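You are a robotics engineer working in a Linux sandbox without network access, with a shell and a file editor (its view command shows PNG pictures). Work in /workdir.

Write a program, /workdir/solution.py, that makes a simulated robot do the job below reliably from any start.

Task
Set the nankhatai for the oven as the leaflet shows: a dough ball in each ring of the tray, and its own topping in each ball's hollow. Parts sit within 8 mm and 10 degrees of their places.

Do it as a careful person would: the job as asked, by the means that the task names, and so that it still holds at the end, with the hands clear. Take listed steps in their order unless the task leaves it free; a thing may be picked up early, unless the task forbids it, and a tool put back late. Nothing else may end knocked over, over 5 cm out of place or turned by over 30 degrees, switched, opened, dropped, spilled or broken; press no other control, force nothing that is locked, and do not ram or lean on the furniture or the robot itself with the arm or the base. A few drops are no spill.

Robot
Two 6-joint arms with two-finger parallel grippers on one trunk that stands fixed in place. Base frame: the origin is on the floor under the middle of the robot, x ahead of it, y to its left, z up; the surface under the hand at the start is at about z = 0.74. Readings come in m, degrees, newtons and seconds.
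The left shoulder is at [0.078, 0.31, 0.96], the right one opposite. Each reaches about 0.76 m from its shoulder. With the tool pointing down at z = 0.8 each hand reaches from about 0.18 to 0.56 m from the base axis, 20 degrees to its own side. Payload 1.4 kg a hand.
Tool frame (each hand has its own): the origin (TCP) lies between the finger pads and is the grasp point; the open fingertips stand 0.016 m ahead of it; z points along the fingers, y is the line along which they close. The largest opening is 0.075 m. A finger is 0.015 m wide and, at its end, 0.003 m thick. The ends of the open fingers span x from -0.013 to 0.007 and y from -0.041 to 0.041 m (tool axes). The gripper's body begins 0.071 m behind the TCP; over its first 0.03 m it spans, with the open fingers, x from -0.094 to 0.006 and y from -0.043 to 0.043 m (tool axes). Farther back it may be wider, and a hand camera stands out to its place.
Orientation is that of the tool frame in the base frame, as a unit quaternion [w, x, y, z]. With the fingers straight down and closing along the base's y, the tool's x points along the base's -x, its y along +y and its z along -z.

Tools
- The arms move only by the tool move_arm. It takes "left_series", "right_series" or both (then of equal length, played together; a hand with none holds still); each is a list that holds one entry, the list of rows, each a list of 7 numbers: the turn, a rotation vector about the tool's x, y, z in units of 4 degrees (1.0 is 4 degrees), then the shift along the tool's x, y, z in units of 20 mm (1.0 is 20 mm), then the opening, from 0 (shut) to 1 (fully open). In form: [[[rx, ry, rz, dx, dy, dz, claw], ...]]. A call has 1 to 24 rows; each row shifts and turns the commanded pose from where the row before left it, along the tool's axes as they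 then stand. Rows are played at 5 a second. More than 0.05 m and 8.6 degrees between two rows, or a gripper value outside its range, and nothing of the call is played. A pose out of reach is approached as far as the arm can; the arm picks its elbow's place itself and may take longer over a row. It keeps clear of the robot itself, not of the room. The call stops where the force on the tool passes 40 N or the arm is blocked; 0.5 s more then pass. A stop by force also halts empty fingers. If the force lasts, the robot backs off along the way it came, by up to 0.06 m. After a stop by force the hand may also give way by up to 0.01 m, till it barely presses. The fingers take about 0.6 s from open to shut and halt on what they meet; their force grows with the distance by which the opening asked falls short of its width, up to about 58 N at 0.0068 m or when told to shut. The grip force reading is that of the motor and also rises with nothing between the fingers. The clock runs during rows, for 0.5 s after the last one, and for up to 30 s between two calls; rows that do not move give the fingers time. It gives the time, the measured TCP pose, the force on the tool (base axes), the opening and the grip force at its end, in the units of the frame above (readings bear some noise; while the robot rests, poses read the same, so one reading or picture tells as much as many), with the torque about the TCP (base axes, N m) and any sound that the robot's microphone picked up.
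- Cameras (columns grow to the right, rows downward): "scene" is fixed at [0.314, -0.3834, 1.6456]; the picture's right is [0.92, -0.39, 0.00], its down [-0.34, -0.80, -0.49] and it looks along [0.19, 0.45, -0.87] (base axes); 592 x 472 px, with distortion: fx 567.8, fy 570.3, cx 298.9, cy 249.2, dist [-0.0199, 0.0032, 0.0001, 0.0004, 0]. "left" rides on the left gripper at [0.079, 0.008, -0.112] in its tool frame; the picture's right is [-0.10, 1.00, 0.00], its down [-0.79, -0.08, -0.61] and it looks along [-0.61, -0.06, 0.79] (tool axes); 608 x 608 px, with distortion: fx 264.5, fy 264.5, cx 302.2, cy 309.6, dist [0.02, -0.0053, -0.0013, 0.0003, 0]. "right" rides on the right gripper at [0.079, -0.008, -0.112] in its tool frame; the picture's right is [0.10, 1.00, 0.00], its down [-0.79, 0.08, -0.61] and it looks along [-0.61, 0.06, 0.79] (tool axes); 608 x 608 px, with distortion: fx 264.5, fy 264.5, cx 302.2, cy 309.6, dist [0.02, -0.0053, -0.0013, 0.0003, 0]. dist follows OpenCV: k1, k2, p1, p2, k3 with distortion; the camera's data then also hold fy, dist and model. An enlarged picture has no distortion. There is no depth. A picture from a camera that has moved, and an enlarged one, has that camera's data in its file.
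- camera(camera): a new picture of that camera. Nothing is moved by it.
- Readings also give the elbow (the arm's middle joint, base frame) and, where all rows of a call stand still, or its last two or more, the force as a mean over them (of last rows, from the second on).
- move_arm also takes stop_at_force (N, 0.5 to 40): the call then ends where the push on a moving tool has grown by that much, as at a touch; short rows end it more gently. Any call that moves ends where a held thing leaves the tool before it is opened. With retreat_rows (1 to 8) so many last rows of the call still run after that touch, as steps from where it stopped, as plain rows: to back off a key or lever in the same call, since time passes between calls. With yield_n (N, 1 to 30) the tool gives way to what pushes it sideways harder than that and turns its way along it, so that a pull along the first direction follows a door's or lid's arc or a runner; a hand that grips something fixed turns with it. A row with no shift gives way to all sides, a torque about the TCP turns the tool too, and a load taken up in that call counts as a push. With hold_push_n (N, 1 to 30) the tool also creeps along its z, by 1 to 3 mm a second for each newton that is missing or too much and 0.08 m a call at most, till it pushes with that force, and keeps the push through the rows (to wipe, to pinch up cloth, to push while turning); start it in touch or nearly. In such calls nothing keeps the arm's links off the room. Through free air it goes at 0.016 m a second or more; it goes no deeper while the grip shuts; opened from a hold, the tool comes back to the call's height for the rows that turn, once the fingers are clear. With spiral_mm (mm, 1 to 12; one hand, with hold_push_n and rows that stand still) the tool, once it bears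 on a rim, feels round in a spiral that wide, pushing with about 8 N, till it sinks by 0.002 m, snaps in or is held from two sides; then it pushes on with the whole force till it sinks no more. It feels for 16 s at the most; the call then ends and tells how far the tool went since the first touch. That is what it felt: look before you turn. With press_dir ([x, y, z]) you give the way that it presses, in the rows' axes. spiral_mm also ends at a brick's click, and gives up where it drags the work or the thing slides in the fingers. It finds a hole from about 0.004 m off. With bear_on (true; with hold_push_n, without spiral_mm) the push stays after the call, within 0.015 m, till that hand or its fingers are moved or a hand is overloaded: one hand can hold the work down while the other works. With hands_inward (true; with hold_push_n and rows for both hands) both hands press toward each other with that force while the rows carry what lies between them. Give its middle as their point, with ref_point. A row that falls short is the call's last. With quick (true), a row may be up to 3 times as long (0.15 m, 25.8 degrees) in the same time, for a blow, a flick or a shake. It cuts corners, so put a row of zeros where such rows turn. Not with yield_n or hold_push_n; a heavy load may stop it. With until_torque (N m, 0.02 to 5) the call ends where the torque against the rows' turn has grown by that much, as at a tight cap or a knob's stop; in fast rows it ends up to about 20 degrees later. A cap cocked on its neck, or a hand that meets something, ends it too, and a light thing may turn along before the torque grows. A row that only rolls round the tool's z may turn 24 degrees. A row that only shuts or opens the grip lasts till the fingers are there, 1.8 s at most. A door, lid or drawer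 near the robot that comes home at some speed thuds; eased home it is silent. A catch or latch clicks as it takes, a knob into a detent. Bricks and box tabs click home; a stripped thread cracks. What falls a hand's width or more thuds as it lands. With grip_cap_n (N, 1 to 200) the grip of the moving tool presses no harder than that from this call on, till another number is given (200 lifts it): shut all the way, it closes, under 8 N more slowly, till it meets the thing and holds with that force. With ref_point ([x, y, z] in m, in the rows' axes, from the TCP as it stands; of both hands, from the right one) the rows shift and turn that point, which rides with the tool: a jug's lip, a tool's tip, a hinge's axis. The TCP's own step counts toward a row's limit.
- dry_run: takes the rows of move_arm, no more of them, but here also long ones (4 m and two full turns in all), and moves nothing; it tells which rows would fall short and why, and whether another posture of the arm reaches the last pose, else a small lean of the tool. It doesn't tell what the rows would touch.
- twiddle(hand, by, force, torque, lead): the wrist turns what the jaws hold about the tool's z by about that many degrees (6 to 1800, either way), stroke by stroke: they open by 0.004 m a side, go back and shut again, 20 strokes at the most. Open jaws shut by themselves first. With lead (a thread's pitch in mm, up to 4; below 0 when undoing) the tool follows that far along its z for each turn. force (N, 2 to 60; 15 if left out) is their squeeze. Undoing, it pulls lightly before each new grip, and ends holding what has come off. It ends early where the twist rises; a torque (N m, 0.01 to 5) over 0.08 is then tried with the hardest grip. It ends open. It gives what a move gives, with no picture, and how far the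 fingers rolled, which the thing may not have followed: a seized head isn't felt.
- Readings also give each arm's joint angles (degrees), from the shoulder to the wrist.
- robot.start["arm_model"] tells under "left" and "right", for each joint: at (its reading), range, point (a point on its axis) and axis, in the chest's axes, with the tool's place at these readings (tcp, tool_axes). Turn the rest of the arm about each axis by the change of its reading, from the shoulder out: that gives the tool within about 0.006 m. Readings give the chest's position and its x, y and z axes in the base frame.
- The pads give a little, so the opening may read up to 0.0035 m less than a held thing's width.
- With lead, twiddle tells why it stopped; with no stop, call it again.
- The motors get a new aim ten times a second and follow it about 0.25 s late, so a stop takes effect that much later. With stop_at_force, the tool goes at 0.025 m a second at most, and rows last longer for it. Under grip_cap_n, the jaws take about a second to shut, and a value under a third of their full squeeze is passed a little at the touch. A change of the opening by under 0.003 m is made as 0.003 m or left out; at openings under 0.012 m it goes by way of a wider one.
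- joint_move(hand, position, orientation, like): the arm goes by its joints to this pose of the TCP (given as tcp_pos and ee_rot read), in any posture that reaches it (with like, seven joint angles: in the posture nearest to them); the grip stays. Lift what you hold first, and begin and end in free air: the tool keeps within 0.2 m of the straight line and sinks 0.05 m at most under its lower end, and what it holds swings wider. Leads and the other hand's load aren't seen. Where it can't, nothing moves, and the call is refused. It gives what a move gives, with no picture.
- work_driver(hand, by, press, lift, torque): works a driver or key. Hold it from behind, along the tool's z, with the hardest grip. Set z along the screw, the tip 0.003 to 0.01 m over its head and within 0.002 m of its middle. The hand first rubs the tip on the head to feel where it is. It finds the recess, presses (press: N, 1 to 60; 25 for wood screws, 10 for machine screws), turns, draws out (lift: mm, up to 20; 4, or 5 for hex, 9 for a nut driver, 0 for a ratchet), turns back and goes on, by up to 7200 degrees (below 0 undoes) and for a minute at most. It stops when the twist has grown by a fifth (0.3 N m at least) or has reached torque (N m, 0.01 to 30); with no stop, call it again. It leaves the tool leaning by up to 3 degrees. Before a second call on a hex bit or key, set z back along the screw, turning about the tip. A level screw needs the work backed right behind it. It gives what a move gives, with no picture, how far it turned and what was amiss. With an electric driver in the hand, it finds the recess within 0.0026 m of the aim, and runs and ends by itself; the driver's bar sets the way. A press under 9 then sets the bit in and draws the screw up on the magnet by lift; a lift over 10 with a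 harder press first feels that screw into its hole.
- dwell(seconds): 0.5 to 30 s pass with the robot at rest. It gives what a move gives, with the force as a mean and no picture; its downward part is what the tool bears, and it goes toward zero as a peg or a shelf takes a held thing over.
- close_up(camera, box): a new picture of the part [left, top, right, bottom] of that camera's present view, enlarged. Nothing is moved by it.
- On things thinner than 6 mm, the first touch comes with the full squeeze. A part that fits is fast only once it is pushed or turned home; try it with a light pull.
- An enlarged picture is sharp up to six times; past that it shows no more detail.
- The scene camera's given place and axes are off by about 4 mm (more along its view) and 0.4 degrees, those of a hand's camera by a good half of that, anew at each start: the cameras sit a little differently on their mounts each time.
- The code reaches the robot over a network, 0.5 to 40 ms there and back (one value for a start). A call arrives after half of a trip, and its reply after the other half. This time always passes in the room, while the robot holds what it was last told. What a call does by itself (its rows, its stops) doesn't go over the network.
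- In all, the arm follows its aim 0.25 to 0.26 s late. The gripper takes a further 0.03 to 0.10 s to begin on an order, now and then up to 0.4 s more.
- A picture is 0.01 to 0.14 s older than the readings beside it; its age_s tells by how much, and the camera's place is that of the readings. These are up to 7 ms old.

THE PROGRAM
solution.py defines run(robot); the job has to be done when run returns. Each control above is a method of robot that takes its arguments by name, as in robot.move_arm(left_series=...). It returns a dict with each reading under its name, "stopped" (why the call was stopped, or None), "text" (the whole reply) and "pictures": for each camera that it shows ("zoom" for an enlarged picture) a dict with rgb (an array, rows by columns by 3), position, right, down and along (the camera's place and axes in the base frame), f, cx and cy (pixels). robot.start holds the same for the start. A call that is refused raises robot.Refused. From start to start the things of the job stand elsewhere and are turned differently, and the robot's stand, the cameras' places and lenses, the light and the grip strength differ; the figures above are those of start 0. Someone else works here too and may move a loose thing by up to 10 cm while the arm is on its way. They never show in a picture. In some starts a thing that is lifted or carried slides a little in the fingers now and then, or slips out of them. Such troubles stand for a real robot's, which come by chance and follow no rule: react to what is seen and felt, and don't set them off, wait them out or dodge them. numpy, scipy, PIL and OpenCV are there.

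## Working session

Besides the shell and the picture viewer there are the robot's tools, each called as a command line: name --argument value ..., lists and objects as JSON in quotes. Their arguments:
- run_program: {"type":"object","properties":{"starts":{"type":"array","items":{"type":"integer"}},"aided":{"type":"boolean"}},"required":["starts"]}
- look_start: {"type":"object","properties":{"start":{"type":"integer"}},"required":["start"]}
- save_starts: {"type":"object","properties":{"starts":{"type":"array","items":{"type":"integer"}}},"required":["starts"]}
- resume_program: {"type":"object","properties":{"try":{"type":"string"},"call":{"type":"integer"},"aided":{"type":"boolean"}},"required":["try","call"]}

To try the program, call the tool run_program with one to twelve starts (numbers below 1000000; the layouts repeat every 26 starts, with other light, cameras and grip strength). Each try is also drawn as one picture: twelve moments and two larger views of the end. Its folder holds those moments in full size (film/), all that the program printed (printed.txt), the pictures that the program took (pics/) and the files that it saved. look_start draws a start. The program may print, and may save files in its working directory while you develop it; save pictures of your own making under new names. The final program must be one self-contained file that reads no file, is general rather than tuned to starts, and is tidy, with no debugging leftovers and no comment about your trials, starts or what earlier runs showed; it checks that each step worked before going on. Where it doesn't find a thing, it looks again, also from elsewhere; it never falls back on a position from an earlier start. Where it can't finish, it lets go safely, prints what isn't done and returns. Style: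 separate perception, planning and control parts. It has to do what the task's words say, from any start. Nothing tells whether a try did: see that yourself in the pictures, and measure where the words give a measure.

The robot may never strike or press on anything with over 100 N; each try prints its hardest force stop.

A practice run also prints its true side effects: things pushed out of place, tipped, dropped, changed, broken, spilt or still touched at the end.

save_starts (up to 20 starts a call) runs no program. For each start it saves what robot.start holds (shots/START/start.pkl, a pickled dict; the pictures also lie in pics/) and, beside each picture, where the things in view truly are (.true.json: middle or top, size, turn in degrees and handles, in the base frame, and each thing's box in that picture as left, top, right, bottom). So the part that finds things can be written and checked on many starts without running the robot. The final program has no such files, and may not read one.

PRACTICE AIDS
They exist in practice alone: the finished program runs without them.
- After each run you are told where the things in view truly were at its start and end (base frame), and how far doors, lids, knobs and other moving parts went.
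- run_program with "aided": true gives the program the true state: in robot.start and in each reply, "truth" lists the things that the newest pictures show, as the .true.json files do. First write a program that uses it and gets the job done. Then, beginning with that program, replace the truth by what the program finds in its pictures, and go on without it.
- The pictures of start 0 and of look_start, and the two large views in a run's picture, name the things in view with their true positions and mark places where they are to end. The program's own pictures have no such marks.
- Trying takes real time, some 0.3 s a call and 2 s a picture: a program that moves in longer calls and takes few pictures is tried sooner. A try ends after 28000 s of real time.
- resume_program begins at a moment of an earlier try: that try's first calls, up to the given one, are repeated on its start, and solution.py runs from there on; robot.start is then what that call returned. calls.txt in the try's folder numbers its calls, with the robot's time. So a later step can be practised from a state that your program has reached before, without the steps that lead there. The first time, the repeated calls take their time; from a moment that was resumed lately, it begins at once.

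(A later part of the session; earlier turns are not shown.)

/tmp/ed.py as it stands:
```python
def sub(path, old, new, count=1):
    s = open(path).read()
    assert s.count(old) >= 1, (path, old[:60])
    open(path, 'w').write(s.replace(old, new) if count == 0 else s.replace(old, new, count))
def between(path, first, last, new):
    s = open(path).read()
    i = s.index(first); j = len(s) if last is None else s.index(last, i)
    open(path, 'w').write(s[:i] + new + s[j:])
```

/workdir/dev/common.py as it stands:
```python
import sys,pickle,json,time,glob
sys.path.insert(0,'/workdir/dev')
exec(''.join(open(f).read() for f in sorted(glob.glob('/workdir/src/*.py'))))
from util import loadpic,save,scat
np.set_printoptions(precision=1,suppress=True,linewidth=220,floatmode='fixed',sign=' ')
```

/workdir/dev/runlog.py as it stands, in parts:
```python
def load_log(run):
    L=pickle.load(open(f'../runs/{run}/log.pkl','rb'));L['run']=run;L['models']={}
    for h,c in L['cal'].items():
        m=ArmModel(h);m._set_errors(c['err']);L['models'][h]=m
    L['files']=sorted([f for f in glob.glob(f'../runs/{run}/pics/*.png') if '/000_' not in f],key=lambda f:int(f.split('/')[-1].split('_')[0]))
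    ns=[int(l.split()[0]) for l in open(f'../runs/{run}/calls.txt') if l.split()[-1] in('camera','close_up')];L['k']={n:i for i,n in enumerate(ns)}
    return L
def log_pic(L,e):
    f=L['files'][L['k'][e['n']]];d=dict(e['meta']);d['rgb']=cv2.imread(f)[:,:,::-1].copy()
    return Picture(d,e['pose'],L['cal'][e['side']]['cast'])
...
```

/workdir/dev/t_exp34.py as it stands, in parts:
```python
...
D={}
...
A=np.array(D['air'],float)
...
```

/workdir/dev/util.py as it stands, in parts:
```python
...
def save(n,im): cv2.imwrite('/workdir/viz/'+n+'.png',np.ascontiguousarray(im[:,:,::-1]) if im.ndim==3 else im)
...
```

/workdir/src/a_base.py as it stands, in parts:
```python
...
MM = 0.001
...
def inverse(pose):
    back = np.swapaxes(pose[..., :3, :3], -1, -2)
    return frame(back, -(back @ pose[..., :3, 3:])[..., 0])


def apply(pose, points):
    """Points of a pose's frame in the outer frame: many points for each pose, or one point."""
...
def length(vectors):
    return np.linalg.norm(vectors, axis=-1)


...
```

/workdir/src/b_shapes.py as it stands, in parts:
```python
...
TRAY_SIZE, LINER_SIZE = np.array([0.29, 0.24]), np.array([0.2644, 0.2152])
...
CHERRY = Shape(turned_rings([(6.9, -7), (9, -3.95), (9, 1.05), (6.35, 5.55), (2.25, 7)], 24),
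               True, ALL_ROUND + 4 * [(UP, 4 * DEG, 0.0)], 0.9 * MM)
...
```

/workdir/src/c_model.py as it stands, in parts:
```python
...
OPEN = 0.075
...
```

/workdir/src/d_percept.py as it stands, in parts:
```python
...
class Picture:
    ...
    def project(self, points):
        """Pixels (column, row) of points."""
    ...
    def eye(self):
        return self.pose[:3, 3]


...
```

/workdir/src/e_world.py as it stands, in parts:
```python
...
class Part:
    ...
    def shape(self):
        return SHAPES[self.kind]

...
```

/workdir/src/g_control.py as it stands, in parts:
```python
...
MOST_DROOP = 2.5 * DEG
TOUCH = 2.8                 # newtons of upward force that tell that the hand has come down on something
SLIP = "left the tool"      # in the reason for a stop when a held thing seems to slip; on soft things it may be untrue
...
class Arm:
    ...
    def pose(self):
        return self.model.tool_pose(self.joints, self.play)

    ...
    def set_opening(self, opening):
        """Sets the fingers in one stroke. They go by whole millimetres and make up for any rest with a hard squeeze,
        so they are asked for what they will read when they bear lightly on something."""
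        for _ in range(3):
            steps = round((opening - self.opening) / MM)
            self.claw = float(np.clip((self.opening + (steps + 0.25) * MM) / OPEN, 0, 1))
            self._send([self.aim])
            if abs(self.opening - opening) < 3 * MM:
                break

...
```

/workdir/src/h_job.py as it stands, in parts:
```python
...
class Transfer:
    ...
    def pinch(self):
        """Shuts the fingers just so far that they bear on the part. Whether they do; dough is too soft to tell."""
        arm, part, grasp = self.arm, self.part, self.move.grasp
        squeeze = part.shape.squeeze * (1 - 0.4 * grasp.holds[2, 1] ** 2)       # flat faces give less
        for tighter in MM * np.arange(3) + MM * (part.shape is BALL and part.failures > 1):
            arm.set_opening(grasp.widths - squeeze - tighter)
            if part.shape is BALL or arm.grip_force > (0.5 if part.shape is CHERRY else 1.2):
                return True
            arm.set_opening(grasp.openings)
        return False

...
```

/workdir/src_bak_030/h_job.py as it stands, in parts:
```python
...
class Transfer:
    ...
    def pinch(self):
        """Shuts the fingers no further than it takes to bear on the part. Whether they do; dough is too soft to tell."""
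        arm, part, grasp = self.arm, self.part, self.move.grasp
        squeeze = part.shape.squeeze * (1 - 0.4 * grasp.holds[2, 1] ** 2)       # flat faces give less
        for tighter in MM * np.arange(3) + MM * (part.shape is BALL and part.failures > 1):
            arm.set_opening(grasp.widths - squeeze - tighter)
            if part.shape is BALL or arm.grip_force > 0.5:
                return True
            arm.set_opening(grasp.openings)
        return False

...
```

View /workdir/viz/a.png

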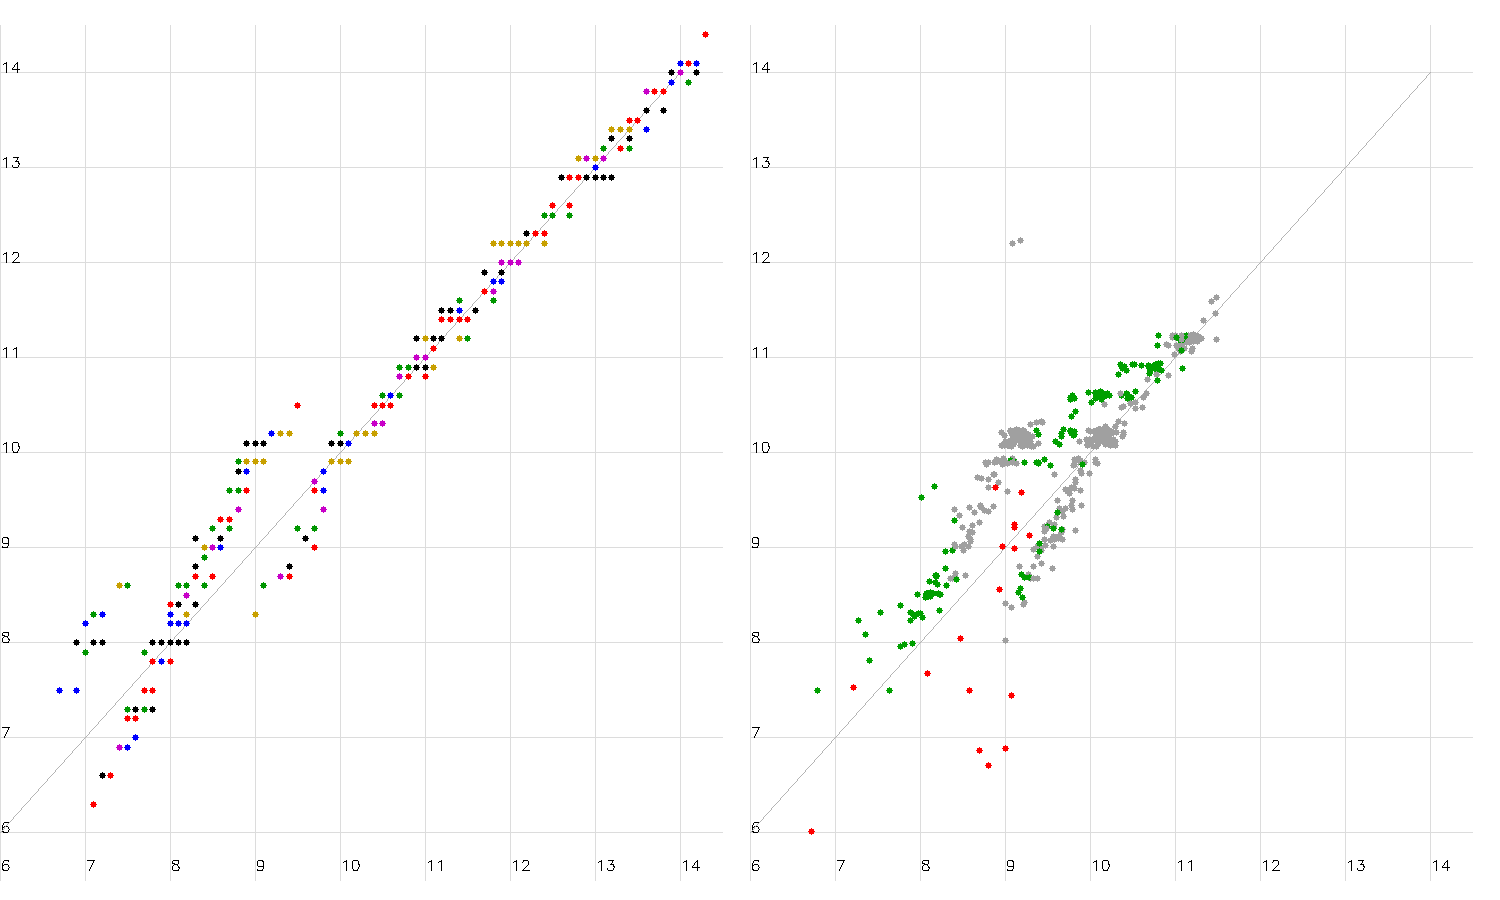

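```bash
cd /workdir; cat > dev/t_exp34b.py <<'EOF'
exec(open('/workdir/dev/t_exp34.py').read().split("print('air'")[0])
from scipy.optimize import least_squares
q,c=A[:,10],A[:,11]
def f(u,k,s): return np.where(u>k,u,k+s*(u-k))
def finv(w,k,s): return np.where(w>k,w,k+(w-k)/s)
def res(p):
    R=np.array([f(q+k,*p)-c for k in range(-1,4)]); return R[abs(R).argmin(0),np.arange(len(q))]
p=least_squares(res,[10,2.],loss='soft_l1',f_scale=.2).x; print(p,res(p).std(),abs(res(p)).max())
K=np.array([abs(f(q+k,*p)-c) for k in range(-1,4)]).argmin(0)-1
rest=finv(q+.25,*p)-(q+K)
print(np.round(np.sort(rest[q<9.8]),2))
for s in sorted(set(A[:,0])): m=(A[:,0]==s)&(q<9.8); print(s,res(p)[m].mean().round(2),res(p)[m].std().round(2))
N=np.array(D['nut0']+D['nut1'],float); q=N[:,10]; ua=finv(q+.25,*p); rest=ua-(q+np.round(ua-q)); F=np.maximum(N[:,12],N[:,15])
print('hard rests',np.round(np.sort(rest[F>9]),2))
t=(F>0.5)&(F<9)
print('touch rests <0.1',[(round(a,2),b,c) for a,b,c in zip(rest[t].tolist(),F[t].tolist(),N[t,13].tolist()) if a<0.1 or a>0.4])
print('n touch',t.sum())
EOF
python dev/t_exp34b.py
```

```text
[10.02310463  1.94913565] 0.16270026383003272 0.48632438032976744
[-0.64 -0.62 -0.59 -0.59 -0.57 -0.57 -0.57 -0.57 -0.57 -0.52 -0.52 -0.52
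 -0.5  -0.5  -0.5  -0.47 -0.45 -0.45 -0.45 -0.45 -0.45 -0.42 -0.42 -0.42
 -0.42 -0.42 -0.42 -0.4  -0.4  -0.37 -0.37 -0.37 -0.37 -0.37 -0.37 -0.37
 -0.37 -0.37 -0.37 -0.37 -0.35 -0.35 -0.32 -0.32 -0.32 -0.32 -0.32 -0.32
 -0.32 -0.32 -0.28 -0.28 -0.28 -0.28 -0.25 -0.23 -0.23 -0.23 -0.18 -0.18
 -0.18 -0.18 -0.13 -0.13 -0.13 -0.13 -0.13 -0.13 -0.08 -0.08 -0.08 -0.08
 -0.03 -0.03 -0.03 -0.03  0.02  0.02  0.02  0.02  0.02  0.02  0.02  0.02
  0.02  0.06  0.06  0.06  0.06  0.06  0.06  0.06  0.06  0.06  0.06  0.06
  0.06  0.11  0.11  0.11  0.11  0.11  0.11  0.11  0.11  0.11  0.16  0.16
  0.16  0.16  0.21  0.21  0.21  0.21  0.21  0.21  0.26  0.26  0.26  0.26
  0.29  0.29  0.29  0.29  0.31  0.31  0.31  0.31  0.33  0.33  0.36  0.36
  0.36  0.36  0.38  0.41  0.41  0.43  0.43  0.43  0.43  0.45  0.45  0.45
  0.48  0.5   0.5   0.5   0.55  0.58  0.63]
111.0 0.04 0.14
119.0 -0.02 0.23
128.0 0.01 0.16
131.0 0.04 0.14
133.0 0.06 0.16
143.0 -0.02 0.23
hard rests [-0.5  -0.47 -0.42 -0.42 -0.42 -0.42 -0.37 -0.37 -0.32 -0.32 -0.28 -0.25
 -0.23 -0.18 -0.13  0.06  0.48]
touch rests <0.1 [(0.43, 6.8, 1.0), (-0.47, 6.9, 0.9), (0.43, 7.0, 1.0), (0.43, 4.9, 0.9), (-0.42, 8.0, 0.9), (0.43, 6.7, 1.0), (-0.42, 7.6, 0.9), (0.43, 5.8, 0.9), (-0.42, 7.4, 1.7), (-0.42, 6.8, 1.6), (0.45, 8.2, 0.9), (-0.03, 0.6, 5.5), (0.06, 1.1, 5.6), (0.06, 1.4, 0.9), (-0.47, 0.7, 1.0), (-0.03, 0.9, 5.5), (0.02, 1.2, 1.0), (0.06, 1.2, 1.0), (0.02, 2.2, 0.9), (0.02, 1.5, 1.0), (0.06, 1.4, 5.6), (0.02, 7.8, 0.9), (0.41, 8.3, 1.0), (-0.03, 2.6, 0.9), (-0.08, 3.5, 1.7), (0.41, 3.6, 1.7), (-0.3, 4.1, 1.7), (0.06, 1.6, 0.9), (0.02, 0.8, 5.5), (0.48, 0.7, 0.9), (0.48, 0.7, 0.9), (0.02, 0.9, 0.9), (0.06, 1.4, 0.9), (0.02, 1.1, 0.9), (0.06, 1.3, 0.9), (-0.47, 0.9, 0.9), (-0.47, 0.6, 0.9), (0.06, 0.7, 5.5), (-0.47, 2.2, 0.9), (0.43,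 1.1, 0.9), (0.06, 3.0, 0.9), (-0.08, 1.1, 0.9), (0.02, 1.4, 0.7), (-0.47, 1.9, 0.9), (0.06, 1.5, 0.9), (-0.47, 0.7, 0.9), (0.02, 1.2, 5.5), (0.02, 1.2, 0.9), (0.06, 1.9, 1.0), (-0.08, 1.0, 0.9), (0.02, 2.0, 0.9)]
n touch 149
```

```bash
cd /workdir; cat > /tmp/e1.py <<'EOF'
exec(open('/tmp/ed.py').read())
p='/workdir/src/g_control.py'
sub(p,'''        """Sets the fingers in one stroke. They go by whole millimetres and make up for any rest with a hard squeeze,
        so they are asked for what they will read when they bear lightly on something."""
        for _ in range(3):
            steps = round((opening - self.opening) / MM)
            self.claw = float(np.clip((self.opening + (steps + 0.25) * MM) / OPEN, 0, 1))
''','''        """Sets the fingers in one stroke. Their drive goes by whole millimetres and makes up for any rest with a hard
        squeeze, so it is asked for a little less than a whole number of them."""
        for _ in range(3):
            drives = np.interp(self.opening, OPENINGS, DRIVES) + MM * np.arange(-80, 80)
            drive = drives[abs(np.interp(drives, DRIVES, OPENINGS) - opening).argmin()]
            self.claw = float(np.clip(np.interp(drive + 0.25 * MM, DRIVES, OPENINGS) / OPEN, 0, 1))
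''')
sub(p,'''TOUCH = 2.8 ''','''DRIVES, OPENINGS = MM * np.array([[5, 10, 80], [0, 10, 80]])    # nearly shut, the fingers outrun their drive
TOUCH = 2.8 ''')
p='/workdir/src/h_job.py'
sub(p,'''arm.grip_force > (0.5 if part.shape is CHERRY else 1.2)''','''arm.grip_force > 0.5''')
EOF
python /tmp/e1.py; cat src/e_world.py; grep -n "" runs/032_start147/trace.txt | sed -n '165,260p' | cut -d: -f2- | cut -c1-190
```

```text
# ---- What is known of the table -----------------------------------------------------

class Terrain:
    """How high things stand over each place of the table."""

    def __init__(self, heights):
        self.heights = np.full(TABLE.shape, heights, np.float32)
        self._widened = {}

    def add(self, points):
        """Raises the terrain to a dense cloud of points."""
        np.maximum.at(self.heights, TABLE.cells(points), points[..., 2].astype(np.float32))
        self._widened = {}

    def height(self, points, margin=0.0):
        """The greatest height within `margin` of each point."""
        if margin not in self._widened:
            self._widened[margin] = cv2.dilate(self.heights, disc(margin / TABLE.cell))
        return self._widened[margin][TABLE.cells(points)]

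    def clearance(self, poses, points, margin=0.0):
        """How far each pose may sink before one of its points comes within `margin` of something."""
        placed = apply(poses, points)
        return (placed[..., 2] - self.height(placed, margin)).min(-1)

    def is_visible(self, part, eyes):
        """Whether nothing stands between a part and each of the eyes."""
        distances = part.shape.radius + MM * np.arange(5, 80, 3)
        rays = part.centre + unit(eyes - part.centre)[..., None, :] * distances[:, None]
        return (rays[..., 2] - self.height(rays, 6 * MM) > 3 * MM).all(-1)

    def meet(self, eye, point, above):
        """Where the ray from an eye through a point comes down to this height over the terrain."""
        ray = at_height(eye, point, np.arange(CLUTTER_Z, TABLE_Z, -0.5 * MM)[:, None])
        return ray[np.argmax(ray[:, 2] - self.height(ray) <= above)]


@dataclass(eq=False)
class Part:
    kind: str
    pose: np.ndarray
    score: float = 1.0      # how clearly it showed
    exact: bool = False     # measured from close by; else only its place is known, to some millimetres
    tries: int = 0          # how often it has been the one to move
    failures: int = 0       # how often in a row its move has failed

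    @property
    def shape(self):
        return SHAPES[self.kind]

    @property
    def centre(self):
        return self.pose[:3, 3]

    def surface(self):
        if self.exact:
            return apply(self.pose, self.shape.skin)
        bounds = np.array([self.shape.radius, self.shape.radius, 0.6 * self.shape.height]) + 2 * MM
        return self.centre + BALL.skin * bounds / BALL.skin.max(0)


class World:
    """The tray, the boards and the parts, as last seen."""

    def __init__(self):
        self.tray = self.boards = self.clutter = self.ground = None
        self.parts = []
        self.mirages = []       # what looked like a part from afar, but not from close by

    def arrange(self, tray, boards, clutter):
        self.tray, self.boards, self.clutter = tray, boards, clutter
        points, heights = TABLE.points(TABLE_Z), np.where(clutter, CLUTTER_Z, TABLE_Z)
        plates = [(*board, BOARD_Z) for board in boards] + [(tray, TRAY_SIZE, RIM_Z), (tray, LINER_SIZE, LINER_Z)]
        for pose, size, z in plates:
            heights[inside_plate(pose, size, points) > 0] = z
        self.ground = Terrain(heights)
        self.parts = [part for part in self.parts if part.exact or not clutter[TABLE.cells(part.centre)]]

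    def terrain(self, *without):
        doubtful = [mirage for mirage in self.mirages if mirage.shape is BALL]
        return self._terrain(part for part in self.parts + doubtful if part not in without)

    def support(self, shape):
        """What a part of this shape may rest on."""
        return self.ground if shape is BALL else self._terrain(part for part in self.parts if part.shape is BALL)

    def _terrain(self, parts):
        terrain = Terrain(self.ground.heights)
        for part in parts:
            terrain.add(part.surface())
        return terrain

    def observe(self, *views):
        """Forgets the parts that are gone from their places and takes in those that are new."""
        for view in views:
            for parts in (self.parts, self.mirages):
                parts[:] = [part for part in parts if not (
                    view.lacks(part.kind, part.pose) and self.terrain(part).is_visible(part, view.eye))]
        seen = [(*candidate, view.eye) for view in views for candidate in spot_parts(view, self.tray)]
        for score, kind, point, eye in sorted(seen, key=lambda each: (SHAPES[each[1]] is not BALL, -each[0])):
            known = self.parts + [mirage for mirage in self.mirages if mirage.kind == kind]
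            if not (self.clutter[TABLE.cells(point)] or any(self._explains(part, kind, eye, point) for part in known)):
                centre = self.support(SHAPES[kind]).meet(eye, point, SHAPES[kind].height / 2)
                self.parts.append(Part(kind, frame(position=centre), score))

    @staticmethod
    def _explains(part, kind, eye, point):
        """Whether what looked like a part of this kind along a ray is only this part, or its edge."""
        off = length(np.cross(part.centre - eye, unit(point - eye)))
        if part.shape is BALL and SHAPES[kind] is not BALL:
            return off < BALL.radius + 2 * MM and (kind in same_colour(part.kind) or off > 11 * MM)
        return off < part.shape.radius + 2 * MM and (part.shape is BALL or SHAPES[kind] is not BALL)

    def trim(self, outline, part):
        """A part's outline without what is hidden or merges with the shadow under it; None if little is left."""
        terrain = self._terrain(other for other in self.parts if other.exact and other is not part)
        centre = outline.plane[:3, 3]
        beside = apply(outline.plane, np.pad(outline.points + 1.5 * MM * outline.normals, ((0, 0), (0, 1))))
        rays = beside[:, None] + unit(outline.eye - beside)[:, None] * MM * np.arange(0, 40, 2)[:, None]
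        foot = centre[2] - part.shape.height / 2
        keep = (terrain.height(rays) < np.maximum(rays[..., 2], foot + 3 * MM)).all(1)
        if foot < terrain.height(centre) + 6 * MM:
            keep &= outline.normals @ outline.plane[2, :2] > -0.55
        return replace(outline, points=outline.points[keep], normals=outline.normals[keep]) if keep.sum() > 25 else None

    def floats(self, part, pose):
        """Whether a part at this pose would hang far above everything known."""
        return self.terrain(part).clearance(pose, part.shape.dots, 5 * MM) > 12 * MM

    def blends_in(self, kind, centre, eye):
        """Whether a part at this place shows from an eye in front of another of its colour."""
        def cone(shape, point):
            return unit(point - eye), shape.radius / length(point - eye)

        way, spread = cone(SHAPES[kind], centre)
        others = (cone(part.shape, part.centre) for part in self.parts if part.kind in same_colour(kind))
        return any(length(way - other_way) < spread + other_spread for other_way, other_spread in others)

    def record(self, part, pose, eye):
        """Takes in a part's measured pose, moved along the ray from an eye until it rests; level if it lies flat."""
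        support, ray = self.support(part.shape), unit(pose[:3, 3] - eye)
        level = frame(turn(2, bearing(pose[:3, 0])), pose[:3, 3])
        for choice in [level, pose] if tilt(pose) < 12 * DEG else [pose]:
            gap = support.clearance(choice, part.shape.dots)
            if abs(gap) < (1.5 if choice is level else 2.5) * MM:
                pose = shifted(choice, gap * ray / max(-ray[2], 0.5) * [1, 1, 0] - gap * UP)
                break
        part.pose, part.exact = pose, True
        self.parts = [other for other in self.parts
                      if other is not part and length(other.centre - part.centre) > 7 * MM] + [part]

    def ball_in(self, ring):
        """The measured ball that lies in a ring of the tray, or None."""
        centre = apply(self.tray, RINGS[ring])
        return next((part for part in self.parts
                     if part.shape is BALL and part.exact and length((part.centre - centre)[:2]) < 12 * MM), None)

    def places(self, kind):
        """The final poses of the parts of a kind, by ring; toppings have none until their balls are there."""
        shape, places = SHAPES[kind], {}
        for ring in 3 * ROWS[kind] + np.arange(3):
            ball = self.ball_in(ring)
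            if shape is BALL or (ball and ROWS[ball.kind] == ROWS[kind]):
                floor = apply(self.tray, RINGS[ring]) if shape is BALL else apply(ball.pose, HOLLOW_FLOOR)
                places[ring] = frame(self.tray[:3, :3], floor + shape.height / 2 * UP)
        return places

    def ring_of(self, part):
        """The ring in which a part sits as it should, well within the limits, or None."""
        most_shift = (0.55 if part.shape is BALL and not self.riders(part) else 0.8) * MOST_SHIFT
        for ring, place in self.places(part.kind).items():
            shifts = length(part.centre - place[:3, 3]), length((part.centre - apply(self.tray, RINGS[ring]))[:2])
            turned = lies_differently(part.shape, part.pose, place)
            if part.exact and max(shifts) < most_shift and turned < 0.8 * MOST_TURN:
                return ring
        return None

    def open_places(self, kind):
        taken = {self.ring_of(part) for part in self.parts if part.kind == kind}
        return {ring: place for ring, place in self.places(kind).items() if ring not in taken}

    def carrier(self, part):
        """The ball in a ring of the tray on which a topping lies, or None."""
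        return next((ball for ball in map(self.ball_in, range(len(RINGS))) if ball and part in self.riders(ball)), None)

    def riders(self, ball):
        """The toppings that lie on a ball."""
        return [part for part in self.parts if ball.shape is BALL and part.shape is not BALL
                and length((ball.centre - part.centre)[:2]) < 15 * MM and part.centre[2] > ball.centre[2]]

    def crowding(self, part, point, gap):
        """The loose parts that would be within a gap of this one if it lay at a point, nearest first."""
        lowest = point[2] - part.shape.height / 2 - 4 * MM
        gaps = {other: length((other.centre - point)[:2]) - other.shape.radius - part.shape.radius
                for other in self.parts if other is not part and other.centre[2] > lowest}
        return [other for other in sorted(gaps, key=gaps.get) if gaps[other] < gap and self.ring_of(other) is None]

    def is_open(self, points, *without):
        """For places on the table or a board: whether the ground is level and bare all round them."""
        floor, spokes = self.ground.height(points), heading(np.arange(20) * np.pi / 10)
        around = points[:, None] + np.vstack([radius * spokes for radius in (0, 0.018, 0.034)])
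        return ((self.terrain(*without).height(around, 12 * MM).max(1) < floor + MM)
                & (self.ground.height(around).min(1) > floor - MM)
                & (inside_plate(self.tray, TRAY_SIZE, points) < 0) & (floor < RIM_Z))

    def free_spots(self, *without):
        """Points in easy reach round which there is room to set a part down."""
        spots = np.column_stack(combinations(np.arange(0.3, 0.55, 0.03), np.arange(-0.33, 0.55, 0.03), [0.0]))
        spots[:, 2] = self.ground.height(spots)
        return spots[self.is_open(spots, *without)]
[453 955s] PLAN almond right w23.4 gap9.0 y60 p48 r2 r0.64 -> ring 2 [ 607.9   42.2  762.5] t0 yaw-90 y2 p48 r2 drop 2.7 risk 0.95 3.1s
[457 970s]   remeasure almond [-0.7  0.8  0.1] ok 
[458 973s]   settle True calls 1 miss [-0.1 -0.9 -0.5] rot [ 0.2 -0.2  0.3] elbow 99 F [-3.0, -0.4, 1.0]
[459 974s]   opening 21.9 -> 22.7 calls 1 1.4s grip 3.7
[460 974s]   hold [-0.3  0.1 -0.4] [-0.7 -0.7  0.6] ok w22.7/3.7N t1 
[464 981s]   hold [ 0.1 -0.1 -0.7] [-1.1 -2.2  3.6] BAD,ok w22.5/2.8N t75 
[465 989s] slip stop
[467 992s]   anchor  [ 0.0  0.0  0.1 -0.0  0.0 -0.0] [-0.2 -0.2 -0.4] droop [ 0.1  0.3 -0.2  0.4  0.2  0.2]
[469 992s]    no outline almond [ 607.1   42.2  783.1]
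[469 992s]   hold LOST [ 0.0  0.0  0.0] [ 0.0  0.0  0.0]  w22.0/0.1N t3 
[471 994s]    no outline almond [ 605.3   39.6  783.0]
[471 994s]   hold LOST [ 0.0  0.0  0.0] [ 0.0  0.0  0.0]  w22.0/0.1N t4 
[473 998s]   opening 30.4 -> 30.0 calls 1 0.8s grip 0.0
[474 999s] TRANSFER FAILED
[476 1004s]    no outline almond [541.1 -65.1 752.5]
[477 1004s]   observe: gone ['almo(541,-65,752)0.98'] new ['almo(553,-9,757)0.95']
[477 1004s] inspect almond [541.1 -65.1 752.5] GONE  
[487 1026s] inspect almond [553.7  -2.6 747.7] t180 yaw18 2,10,21  
[487 1026s] PLAN NONE almond
[487 1026s] FREEING None
[498 1058s] inspect almond [553.5  -3.0 747.8] t180 yaw19 3,7,9,11  
[498 1058s] PLAN NONE almond
[498 1058s] FREEING None
[527 1130s] survey False [[192.0, 193.0], [230.0, 230.0]] pist(605,-158)0.98 pist(602,-61)0.98 pist(513,-134)0.95 cher(487,-26)0.88 cher(553,-158)0.84 cher(449,-209)0.82 card(609,212)0.92 ca
[537 1174s] inspect almond [553.4  -2.4 747.8] t180 yaw18 6,10,14  
[537 1174s] PLAN NONE almond
[537 1174s] FREEING ('right', 'w22.5', 'y90 p34 r0', 'r1.99', '[360.0  -0.0 744.5] t180 yaw18', 'risk 2.45')
[539 1184s]   remeasure almond [ 1.2 -0.1  0.2] ok 
[542 1190s]   settle True calls 3 miss [ 1.1 -0.1  0.3] rot [-0.5 -0.2 -0.1] elbow 41 F [-7.0, -1.6, 0.8]
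[543 1190s]   opening 21.0 -> 21.0 calls 1 1.0s grip 0.1
[544 1191s]   opening 40.5 -> 40.0 calls 1 0.9s grip 0.0
[545 1192s]   opening 20.0 -> 20.0 calls 1 0.9s grip 0.2
[546 1193s]   opening 40.5 -> 40.0 calls 1 1.0s grip 0.0
[547 1194s]   opening 19.0 -> 19.0 calls 1 1.1s grip 0.2
[548 1195s]   opening 40.5 -> 40.0 calls 1 0.9s grip 0.0
[549 1197s] TRANSFER FAILED
[559 1219s] inspect almond [554.3  -5.0 747.6] t180 yaw38 3,8,14  
[559 1219s] PLAN NONE almond
[559 1219s] FREEING None
[568 1250s] inspect almond [554.3  -4.4 747.8] t180 yaw38 0,5,13  
[568 1250s] PLAN NONE almond
[568 1250s] FREEING None
[595 1311s]   observe: gone [] new ['almo(637,265,757)0.79']
[595 1311s] survey False [[192.0, 193.0], [229.0, 230.0]] pist(605,-158)0.98 pist(602,-61)0.98 pist(513,-134)0.95 cher(487,-26)0.88 cher(553,-158)0.84 cher(449,-209)0.82 card(609,212)0.92 ca
[608 1361s] inspect almond [554.0  -4.3 747.5] t180 yaw38 4,9,11  
[612 1372s]   observe: gone ['almo(637,265,757)0.79'] new []
[612 1372s] inspect almond [ 637.4  265.2  757.0] GONE  
[612 1372s] PLAN NONE almond
[612 1372s] FREEING None
[623 1400s] inspect almond [553.3  -3.8 750.3] t15 yaw34 0,6,1,5  
[623 1400s] PLAN almond left w13.8 gap4.5 y34 p46 r-16 r1.84 -> ring 2 [ 607.9   42.2  762.5] t7 yaw-90 y-90 p47 r6 drop 1.3 risk 2.43 2.9s
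[623 1400s] FREEING None
[625 1410s]   remeasure almond [-0.4  0.0 -2.1] ok 
[628 1416s]   settle True calls 3 miss [ 0.5 -0.7  0.4] rot [ 0.3 -0.6  0.1] elbow 74 F [-3.4, 2.1, 1.1]
[629 1417s]   opening 12.4 -> 12.8 calls 1 0.9s grip 0.1
[630 1419s]   opening 22.8 -> 22.8 calls 1 1.4s grip 0.0
[631 1420s]   opening 11.4 -> 11.8 calls 1 0.9s grip 0.0
[632 1420s]   opening 22.8 -> 22.8 calls 1 0.9s grip 0.0
[633 1421s]   opening 10.4 -> 10.8 calls 1 1.0s grip 0.0
[634 1422s]   opening 22.8 -> 22.8 calls 1 0.9s grip 0.1
[635 1424s] TRANSFER FAILED
[638 1428s]   observe: gone [] new ['almo(642,29,748)0.97']
[649 1450s] inspect almond [553.9  -4.9 742.7] t83 yaw2 1,13  
[658 1472s] inspect almond [ 641.1   29.6  749.4] t0 yaw-145 BAD2,18  
[658 1472s] PLAN NONE almond
[658 1472s] FREEING None
[663 1488s] inspect almond [ 640.8   29.1  748.9] t0 yaw-144 14  
[663 1488s] PLAN NONE almond
[663 1488s] FREEING None
[688 1538s] survey False [[192.0, 191.0], [229.0, 229.0]] pist(605,-158)0.98 pist(602,-61)0.98 pist(513,-134)0.95 cher(487,-26)0.88 cher(553,-158)0.84 cher(449,-209)0.82 card(609,212)0.92 ca
[693 1568s] inspect almond [ 639.9   30.0  747.7] t0 yaw-144 23  
[693 1568s] PLAN NONE almond
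[693 1568s] FREEING None
[698 1579s] inspect almond [ 638.8   28.6  748.9] t0 yaw-143 22  
[698 1579s] PLAN NONE almond
[698 1579s] FREEING None
[703 1590s] inspect almond [ 638.3   28.1  748.4] t0 yaw-143 22  
[703 1590s] PLAN NONE almond
[703 1590s] FREEING None
[730 1651s] survey False [[191.0, 192.0], [230.0, 230.0]] pist(605,-158)0.98 pist(602,-61)0.98 pist(513,-134)0.95 cher(487,-26)0.88 cher(553,-158)0.84 cher(449,-209)0.82 card(609,212)0.92 ca
[735 1685s] inspect almond [ 639.8   30.1  747.5] t0 yaw-144 26  
[735 1685s] PLAN NONE almond
[735 1685s] FREEING None
[751 1718s] inspect almond [553.9  -4.9 742.7] MIRAGE  
[751 1718s] PLAN NONE almond
[751 1718s] FREEING None
[757 1739s] inspect almond [ 639.9   29.8  747.0] t0 yaw-144 16  
[757 1739s] PLAN NONE almond
[757 1739s] FREEING None
[762 1751s] inspect almond [ 639.3   28.1  748.7] t0 yaw-144 24  
[762 1751s] PLAN NONE almond
[762 1751s] FREEING None
[767 1768s] inspect almond [ 640.3   29.9  747.8] t0 yaw-144 18  
[767 1768s] PLAN NONE almond
[767 1768s] FREEING None
[772 1780s] inspect almond [ 638.6   29.3  748.5] t0 yaw-144 17  
```

```bash
cd /workdir/dev; cat t_hold.py | head -30; cat t_snap.py; python t_hold.py 032_start147:479,482,487,623,649,658 2>&1 | tail -5
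```

```text
exec(open('common.py').read());exec(open('runlog.py').read())
ims=[]
def draw(L,e,size=256):
    pic=log_pic(L,e);im=pic.rgb.astype(np.uint8).copy();o=trace_outline(pic,e['kind'],e['guess'])
    im=np.clip(im*1.3,0,255).astype(np.uint8)
    if o:
        for p in pic.project(apply(o.plane,np.column_stack([o.points,0*o.points[:,0]]))): cv2.circle(im,(int(p[0]),int(p[1])),2,(0,255,0),-1)
    if e.get('fits'):
        P=pic.project(apply(e['fits'][-1]['pose'],SHAPES[e['kind']].corners));cv2.polylines(im,[cv2.convexHull(P.astype(np.int32))],True,(0,255,255),1)
    F=pic.project(apply(e['tool'],finger_points(e['opening']))).reshape(4,-1,2)
    for f in F[[0,2]]: cv2.polylines(im,[f.astype(np.int32)],False,(255,0,255),1)
    im=cv2.resize(im,(size,size),interpolation=cv2.INTER_AREA);cv2.putText(im,str(e['n']),(3,14),0,0.5,(255,255,255),1);return im
for a in sys.argv[1:]:
    run,ns=a.split(':');L=load_log(run)
    for n in ns.split(','): ims.append(draw(L,[e for e in L['outl'] if e['n']==int(n)][0],320))
while len(ims)%4: ims.append(0*ims[0])
save('a',np.vstack([np.hstack(ims[k:k+4]) for k in range(0,len(ims),4)]))
exec(open('common.py').read());exec(open('runlog.py').read())
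def desc(T): return 'y%.0f p%.0f r%.0f' % (wrap(bearing(T[:3, 1]) - np.pi / 2) / DEG, np.arctan2(-T[2, 0], -T[2, 2]) / DEG, np.arcsin(T[2, 1]) / DEG)
def pdesc(T): return '%s t%.0f yaw%.0f' % (T[:3, 3] * 1000, tilt(T) / DEG, bearing(T[:3, 0]) / DEG)
def show(tag,part,mv,t0):
    print(' ',tag,mv and (mv.side,'w%.1f gap%.1f'%(mv.grasp.widths*1000,(mv.grasp.openings-mv.grasp.widths)*500),desc(part.pose@mv.grasp.holds),'r%.2f'%mv.grasp.risks,mv.ring,pdesc(mv.setting),'risk %.2f'%mv.risk),'%.1fs'%(time.time()-t0))
def world_at(L,s):
    W=World();tray,boards,cl=L['table'];W.arrange(tray,boards,np.unpackbits(cl)[:TABLE.shape[0]*TABLE.shape[1]].reshape(TABLE.shape).astype(bool))
    W.parts=[Part(**p) for p in s['parts']];return W,W.parts[s['part']]
rng=np.random.default_rng(0)
if __name__=='__main__':
  for a in sys.argv[1:]:
    run,r=a.split(':');lo,hi=map(int,r.split('-'));L=load_log(run);models=list(L['models'].values())
    for s in L['snaps']:
        if lo<=s['n']<=hi:
            W,part=world_at(L,s);print(run,s['n'],part.kind,pdesc(part.pose),'edge %.1f'%(1000*max(inside_plate(*b,part.centre) for b in W.boards)))
            t0=time.time();mv=plan_move(models,W,part,W.open_places(part.kind),rng);show('move',part,mv,t0)
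            if mv is None or mv.grasp.risks>0.8: t0=time.time();show('free',part,plan_freeing(models,W,part,rng),t0)
Traceback (most recent call last):
  File "/workdir/dev/t_hold.py", line 15, in <module>
    for n in ns.split(','): ims.append(draw(L,[e for e in L['outl'] if e['n']==int(n)][0],320))
                                              ~~~~~~~~~~~~~~~~~~~~~~~~~~~~~~~~~~~~~~~~^^^
IndexError: list index out of range
```

```bash
cd /workdir/dev; cat > t_ns.py <<'EOF'
exec(open('common.py').read());exec(open('runlog.py').read())
run,r=sys.argv[1].split(':');lo,hi=map(int,r.split('-'));L=load_log(run)
print(run+':'+','.join(str(e['n']) for e in L['outl'] if lo<=e['n']<=hi))
EOF
python t_hold.py $(python t_ns.py 032_start147:477-487) $(python t_ns.py 032_start147:612-658)
```

```text
(no output)
```

View /workdir/viz/a.png

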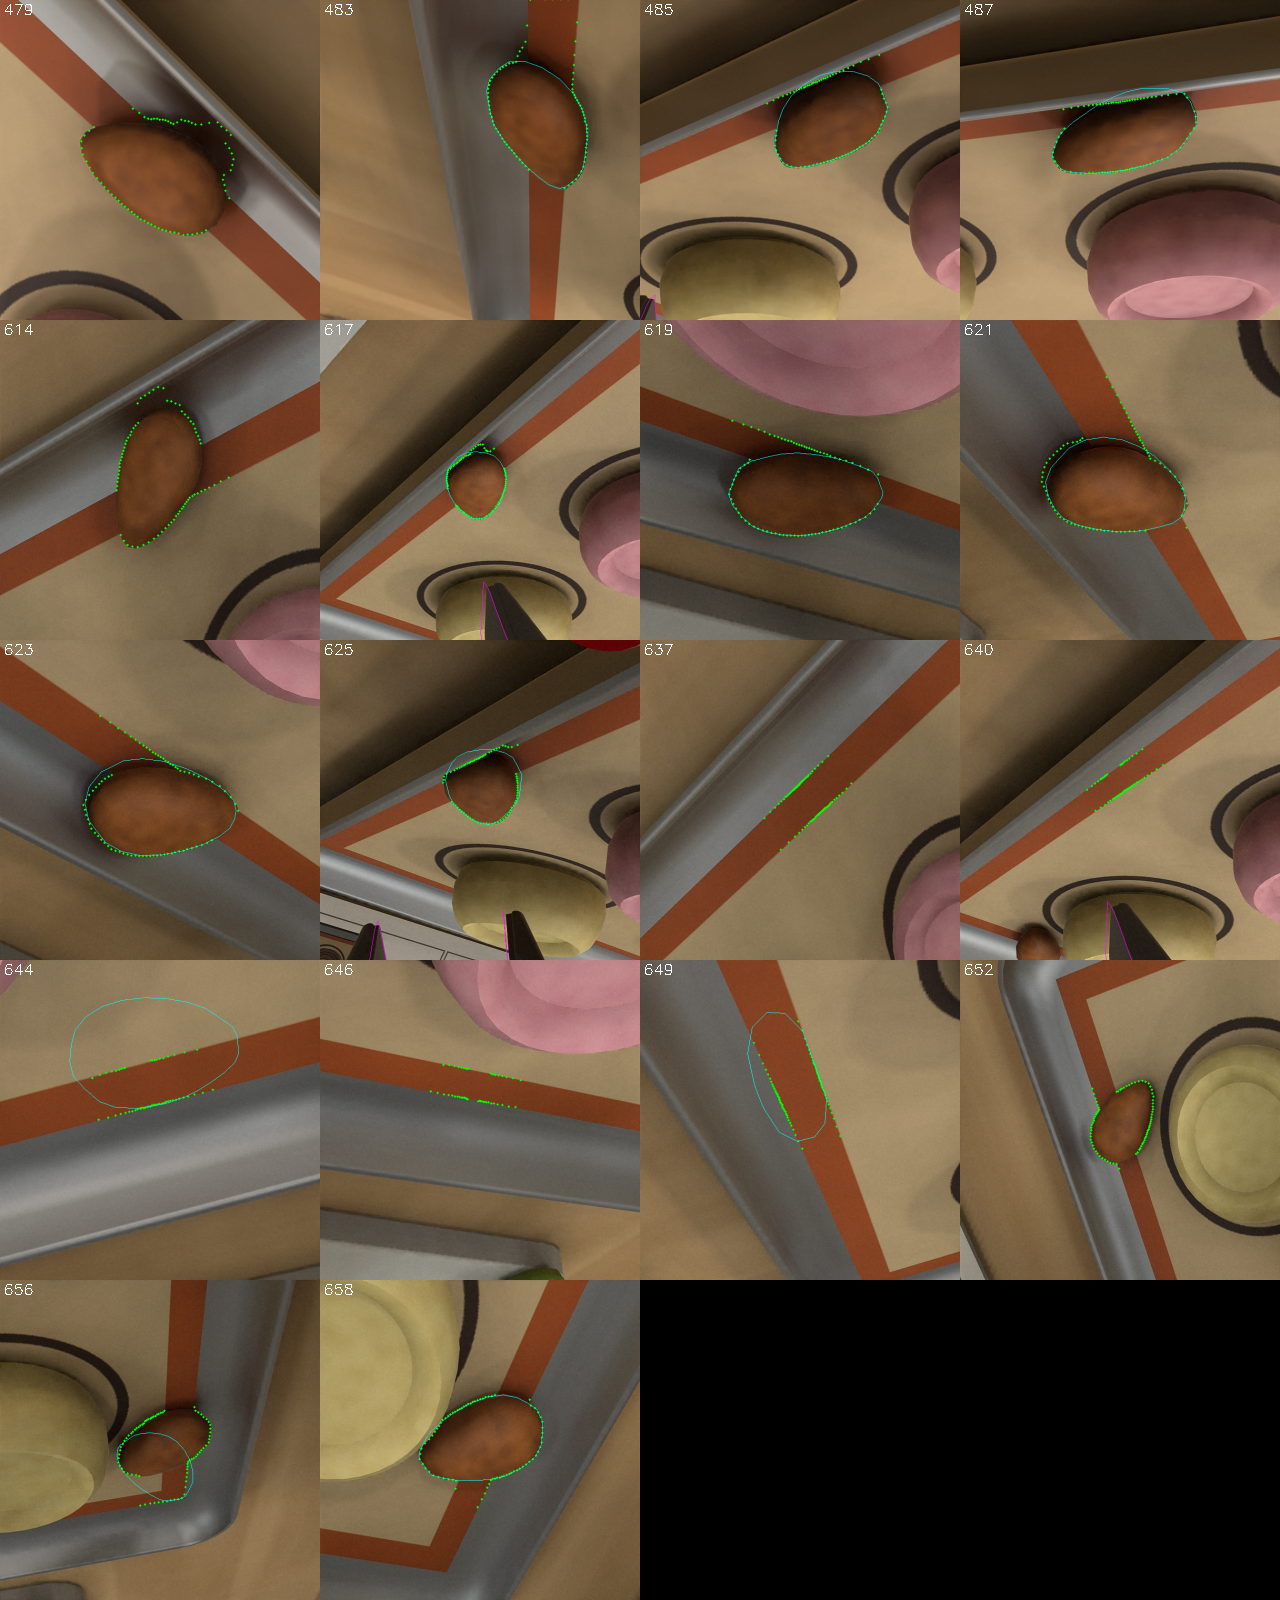

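```bash
cd /workdir/dev; cat runlog.py; cat common.py; cat > t_rim.py <<'EOF'
exec(open('common.py').read());exec(open('runlog.py').read())
L=load_log('032_start147');T=L['table'][0]
# cross-section at the right end of the tray: u along tray x, z up
def section(ns,axis,along,sign=1):
    half=TRAY_SIZE[axis]/2
    u=np.arange(half-0.024,half+0.008,0.00004); z=np.arange(0.760,0.736,-0.00004)
    acc=[]
    for e in L['outl']:
        if e['n'] not in ns: continue
        pic=log_pic(L,e); eye=apply(inverse(T),pic.pose[:3,3])
        uu=np.arange(half-0.06,half+0.06,0.00005)
        prof=[]
        for a in along:
            P=np.zeros((len(uu),3));P[:,axis]=sign*uu;P[:,1-axis]=a
            px=pic.project(apply(T,P));ok=(px>1).all(1)&(px<pic.rgb.shape[0]-2).all(1)
            v=cv2.remap(np.log(pic.rgb.astype(np.float32)+8),px[None,:,0].astype(np.float32),px[None,:,1].astype(np.float32),cv2.INTER_LINEAR)[0];v[~ok]=np.nan;prof.append(v)
        prof=np.nanmedian(prof,0);from scipy.ndimage import gaussian_filter1d as gf
        g=np.nan_to_num(length(gf(prof,2,axis=0,order=1)))
        U,Z=np.meshgrid(u,z-T[2,3]);eu,ez=sign*eye[axis],eye[2]
        hit=eu+(U-eu)*ez/(ez-Z);acc.append(np.minimum(np.interp(hit,uu,g)/0.03,1)**0.7)
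    im=(255*np.clip(np.mean(acc,0)*1.6,0,1)).astype(np.uint8);im=cv2.cvtColor(im,cv2.COLOR_GRAY2RGB)
    for v in range(-24,8,2): x=int((v/1000+0.024)/0.00004);cv2.line(im,(x,0),(x,12),(255,255,0));cv2.putText(im,str(v),(x,26),0,0.4,(255,255,0))
    for v in range(738,760,2): y=int((0.76-v/1000)/0.00004);cv2.line(im,(0,y),(12,y),(255,255,0));cv2.putText(im,str(v),(14,y+4),0,0.4,(255,255,0))
    return im
import warnings;warnings.simplefilter('ignore')
a=section([e['n'] for e in L['outl'] if 477<=e['n']<=650],0,np.linspace(-0.02,0.05,60))
b=section([e['n'] for e in L['outl'] if 652<=e['n']<=900],1,np.linspace(0.05,0.125,60))
save('a',np.hstack([a,b]))
EOF
python t_rim.py
```

```text
def load_log(run):
    L=pickle.load(open(f'../runs/{run}/log.pkl','rb'));L['run']=run;L['models']={}
    for h,c in L['cal'].items():
        m=ArmModel(h);m._set_errors(c['err']);L['models'][h]=m
    L['files']=sorted([f for f in glob.glob(f'../runs/{run}/pics/*.png') if '/000_' not in f],key=lambda f:int(f.split('/')[-1].split('_')[0]))
    ns=[int(l.split()[0]) for l in open(f'../runs/{run}/calls.txt') if l.split()[-1] in('camera','close_up')];L['k']={n:i for i,n in enumerate(ns)}
    return L
def log_pic(L,e):
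    f=L['files'][L['k'][e['n']]];d=dict(e['meta']);d['rgb']=cv2.imread(f)[:,:,::-1].copy()
    return Picture(d,e['pose'],L['cal'][e['side']]['cast'])
def log_view(L,e): return TableView(log_pic(L,e),L['models'][e['side']].mount,e['opening'],e['load'])
def stitched(V,W):
    im=np.zeros(TABLE.shape+(3,),np.float32);w=np.zeros(TABLE.shape)+1e-9
    for v in V:
        P=v.grid.points(BOARD_Z);k=v.shows(P)/length(P-v.eye)**8;im[v.window]+=v.picture.sample(P)*k[...,None];w[v.window]+=k
    im=(im/w[...,None]).astype(np.uint8).copy();P=TABLE.points(TABLE_Z)
    for b in W.boards+[(W.tray,TRAY_SIZE)]: im[abs(inside_plate(*b,P))<0.0006]=(0,255,255)
    im[W.clutter&~morph(W.clutter,'narrow',2*MM)]=(255,0,255)
    for p in W.parts: c=TABLE.cells(p.centre);cv2.circle(im,(int(c[1]),int(c[0])),24 if p.shape is BALL else 13,(255,255,255),1)
    for v in V: c=TABLE.cells(v.eye);cv2.circle(im,(int(c[1]),int(c[0])),5,(0,255,0),-1)
    return im[::-1,::-1]
import sys,pickle,json,time,glob
sys.path.insert(0,'/workdir/dev')
exec(''.join(open(f).read() for f in sorted(glob.glob('/workdir/src/*.py'))))
from util import loadpic,save,scat
np.set_printoptions(precision=1,suppress=True,linewidth=220,floatmode='fixed',sign=' ')
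```

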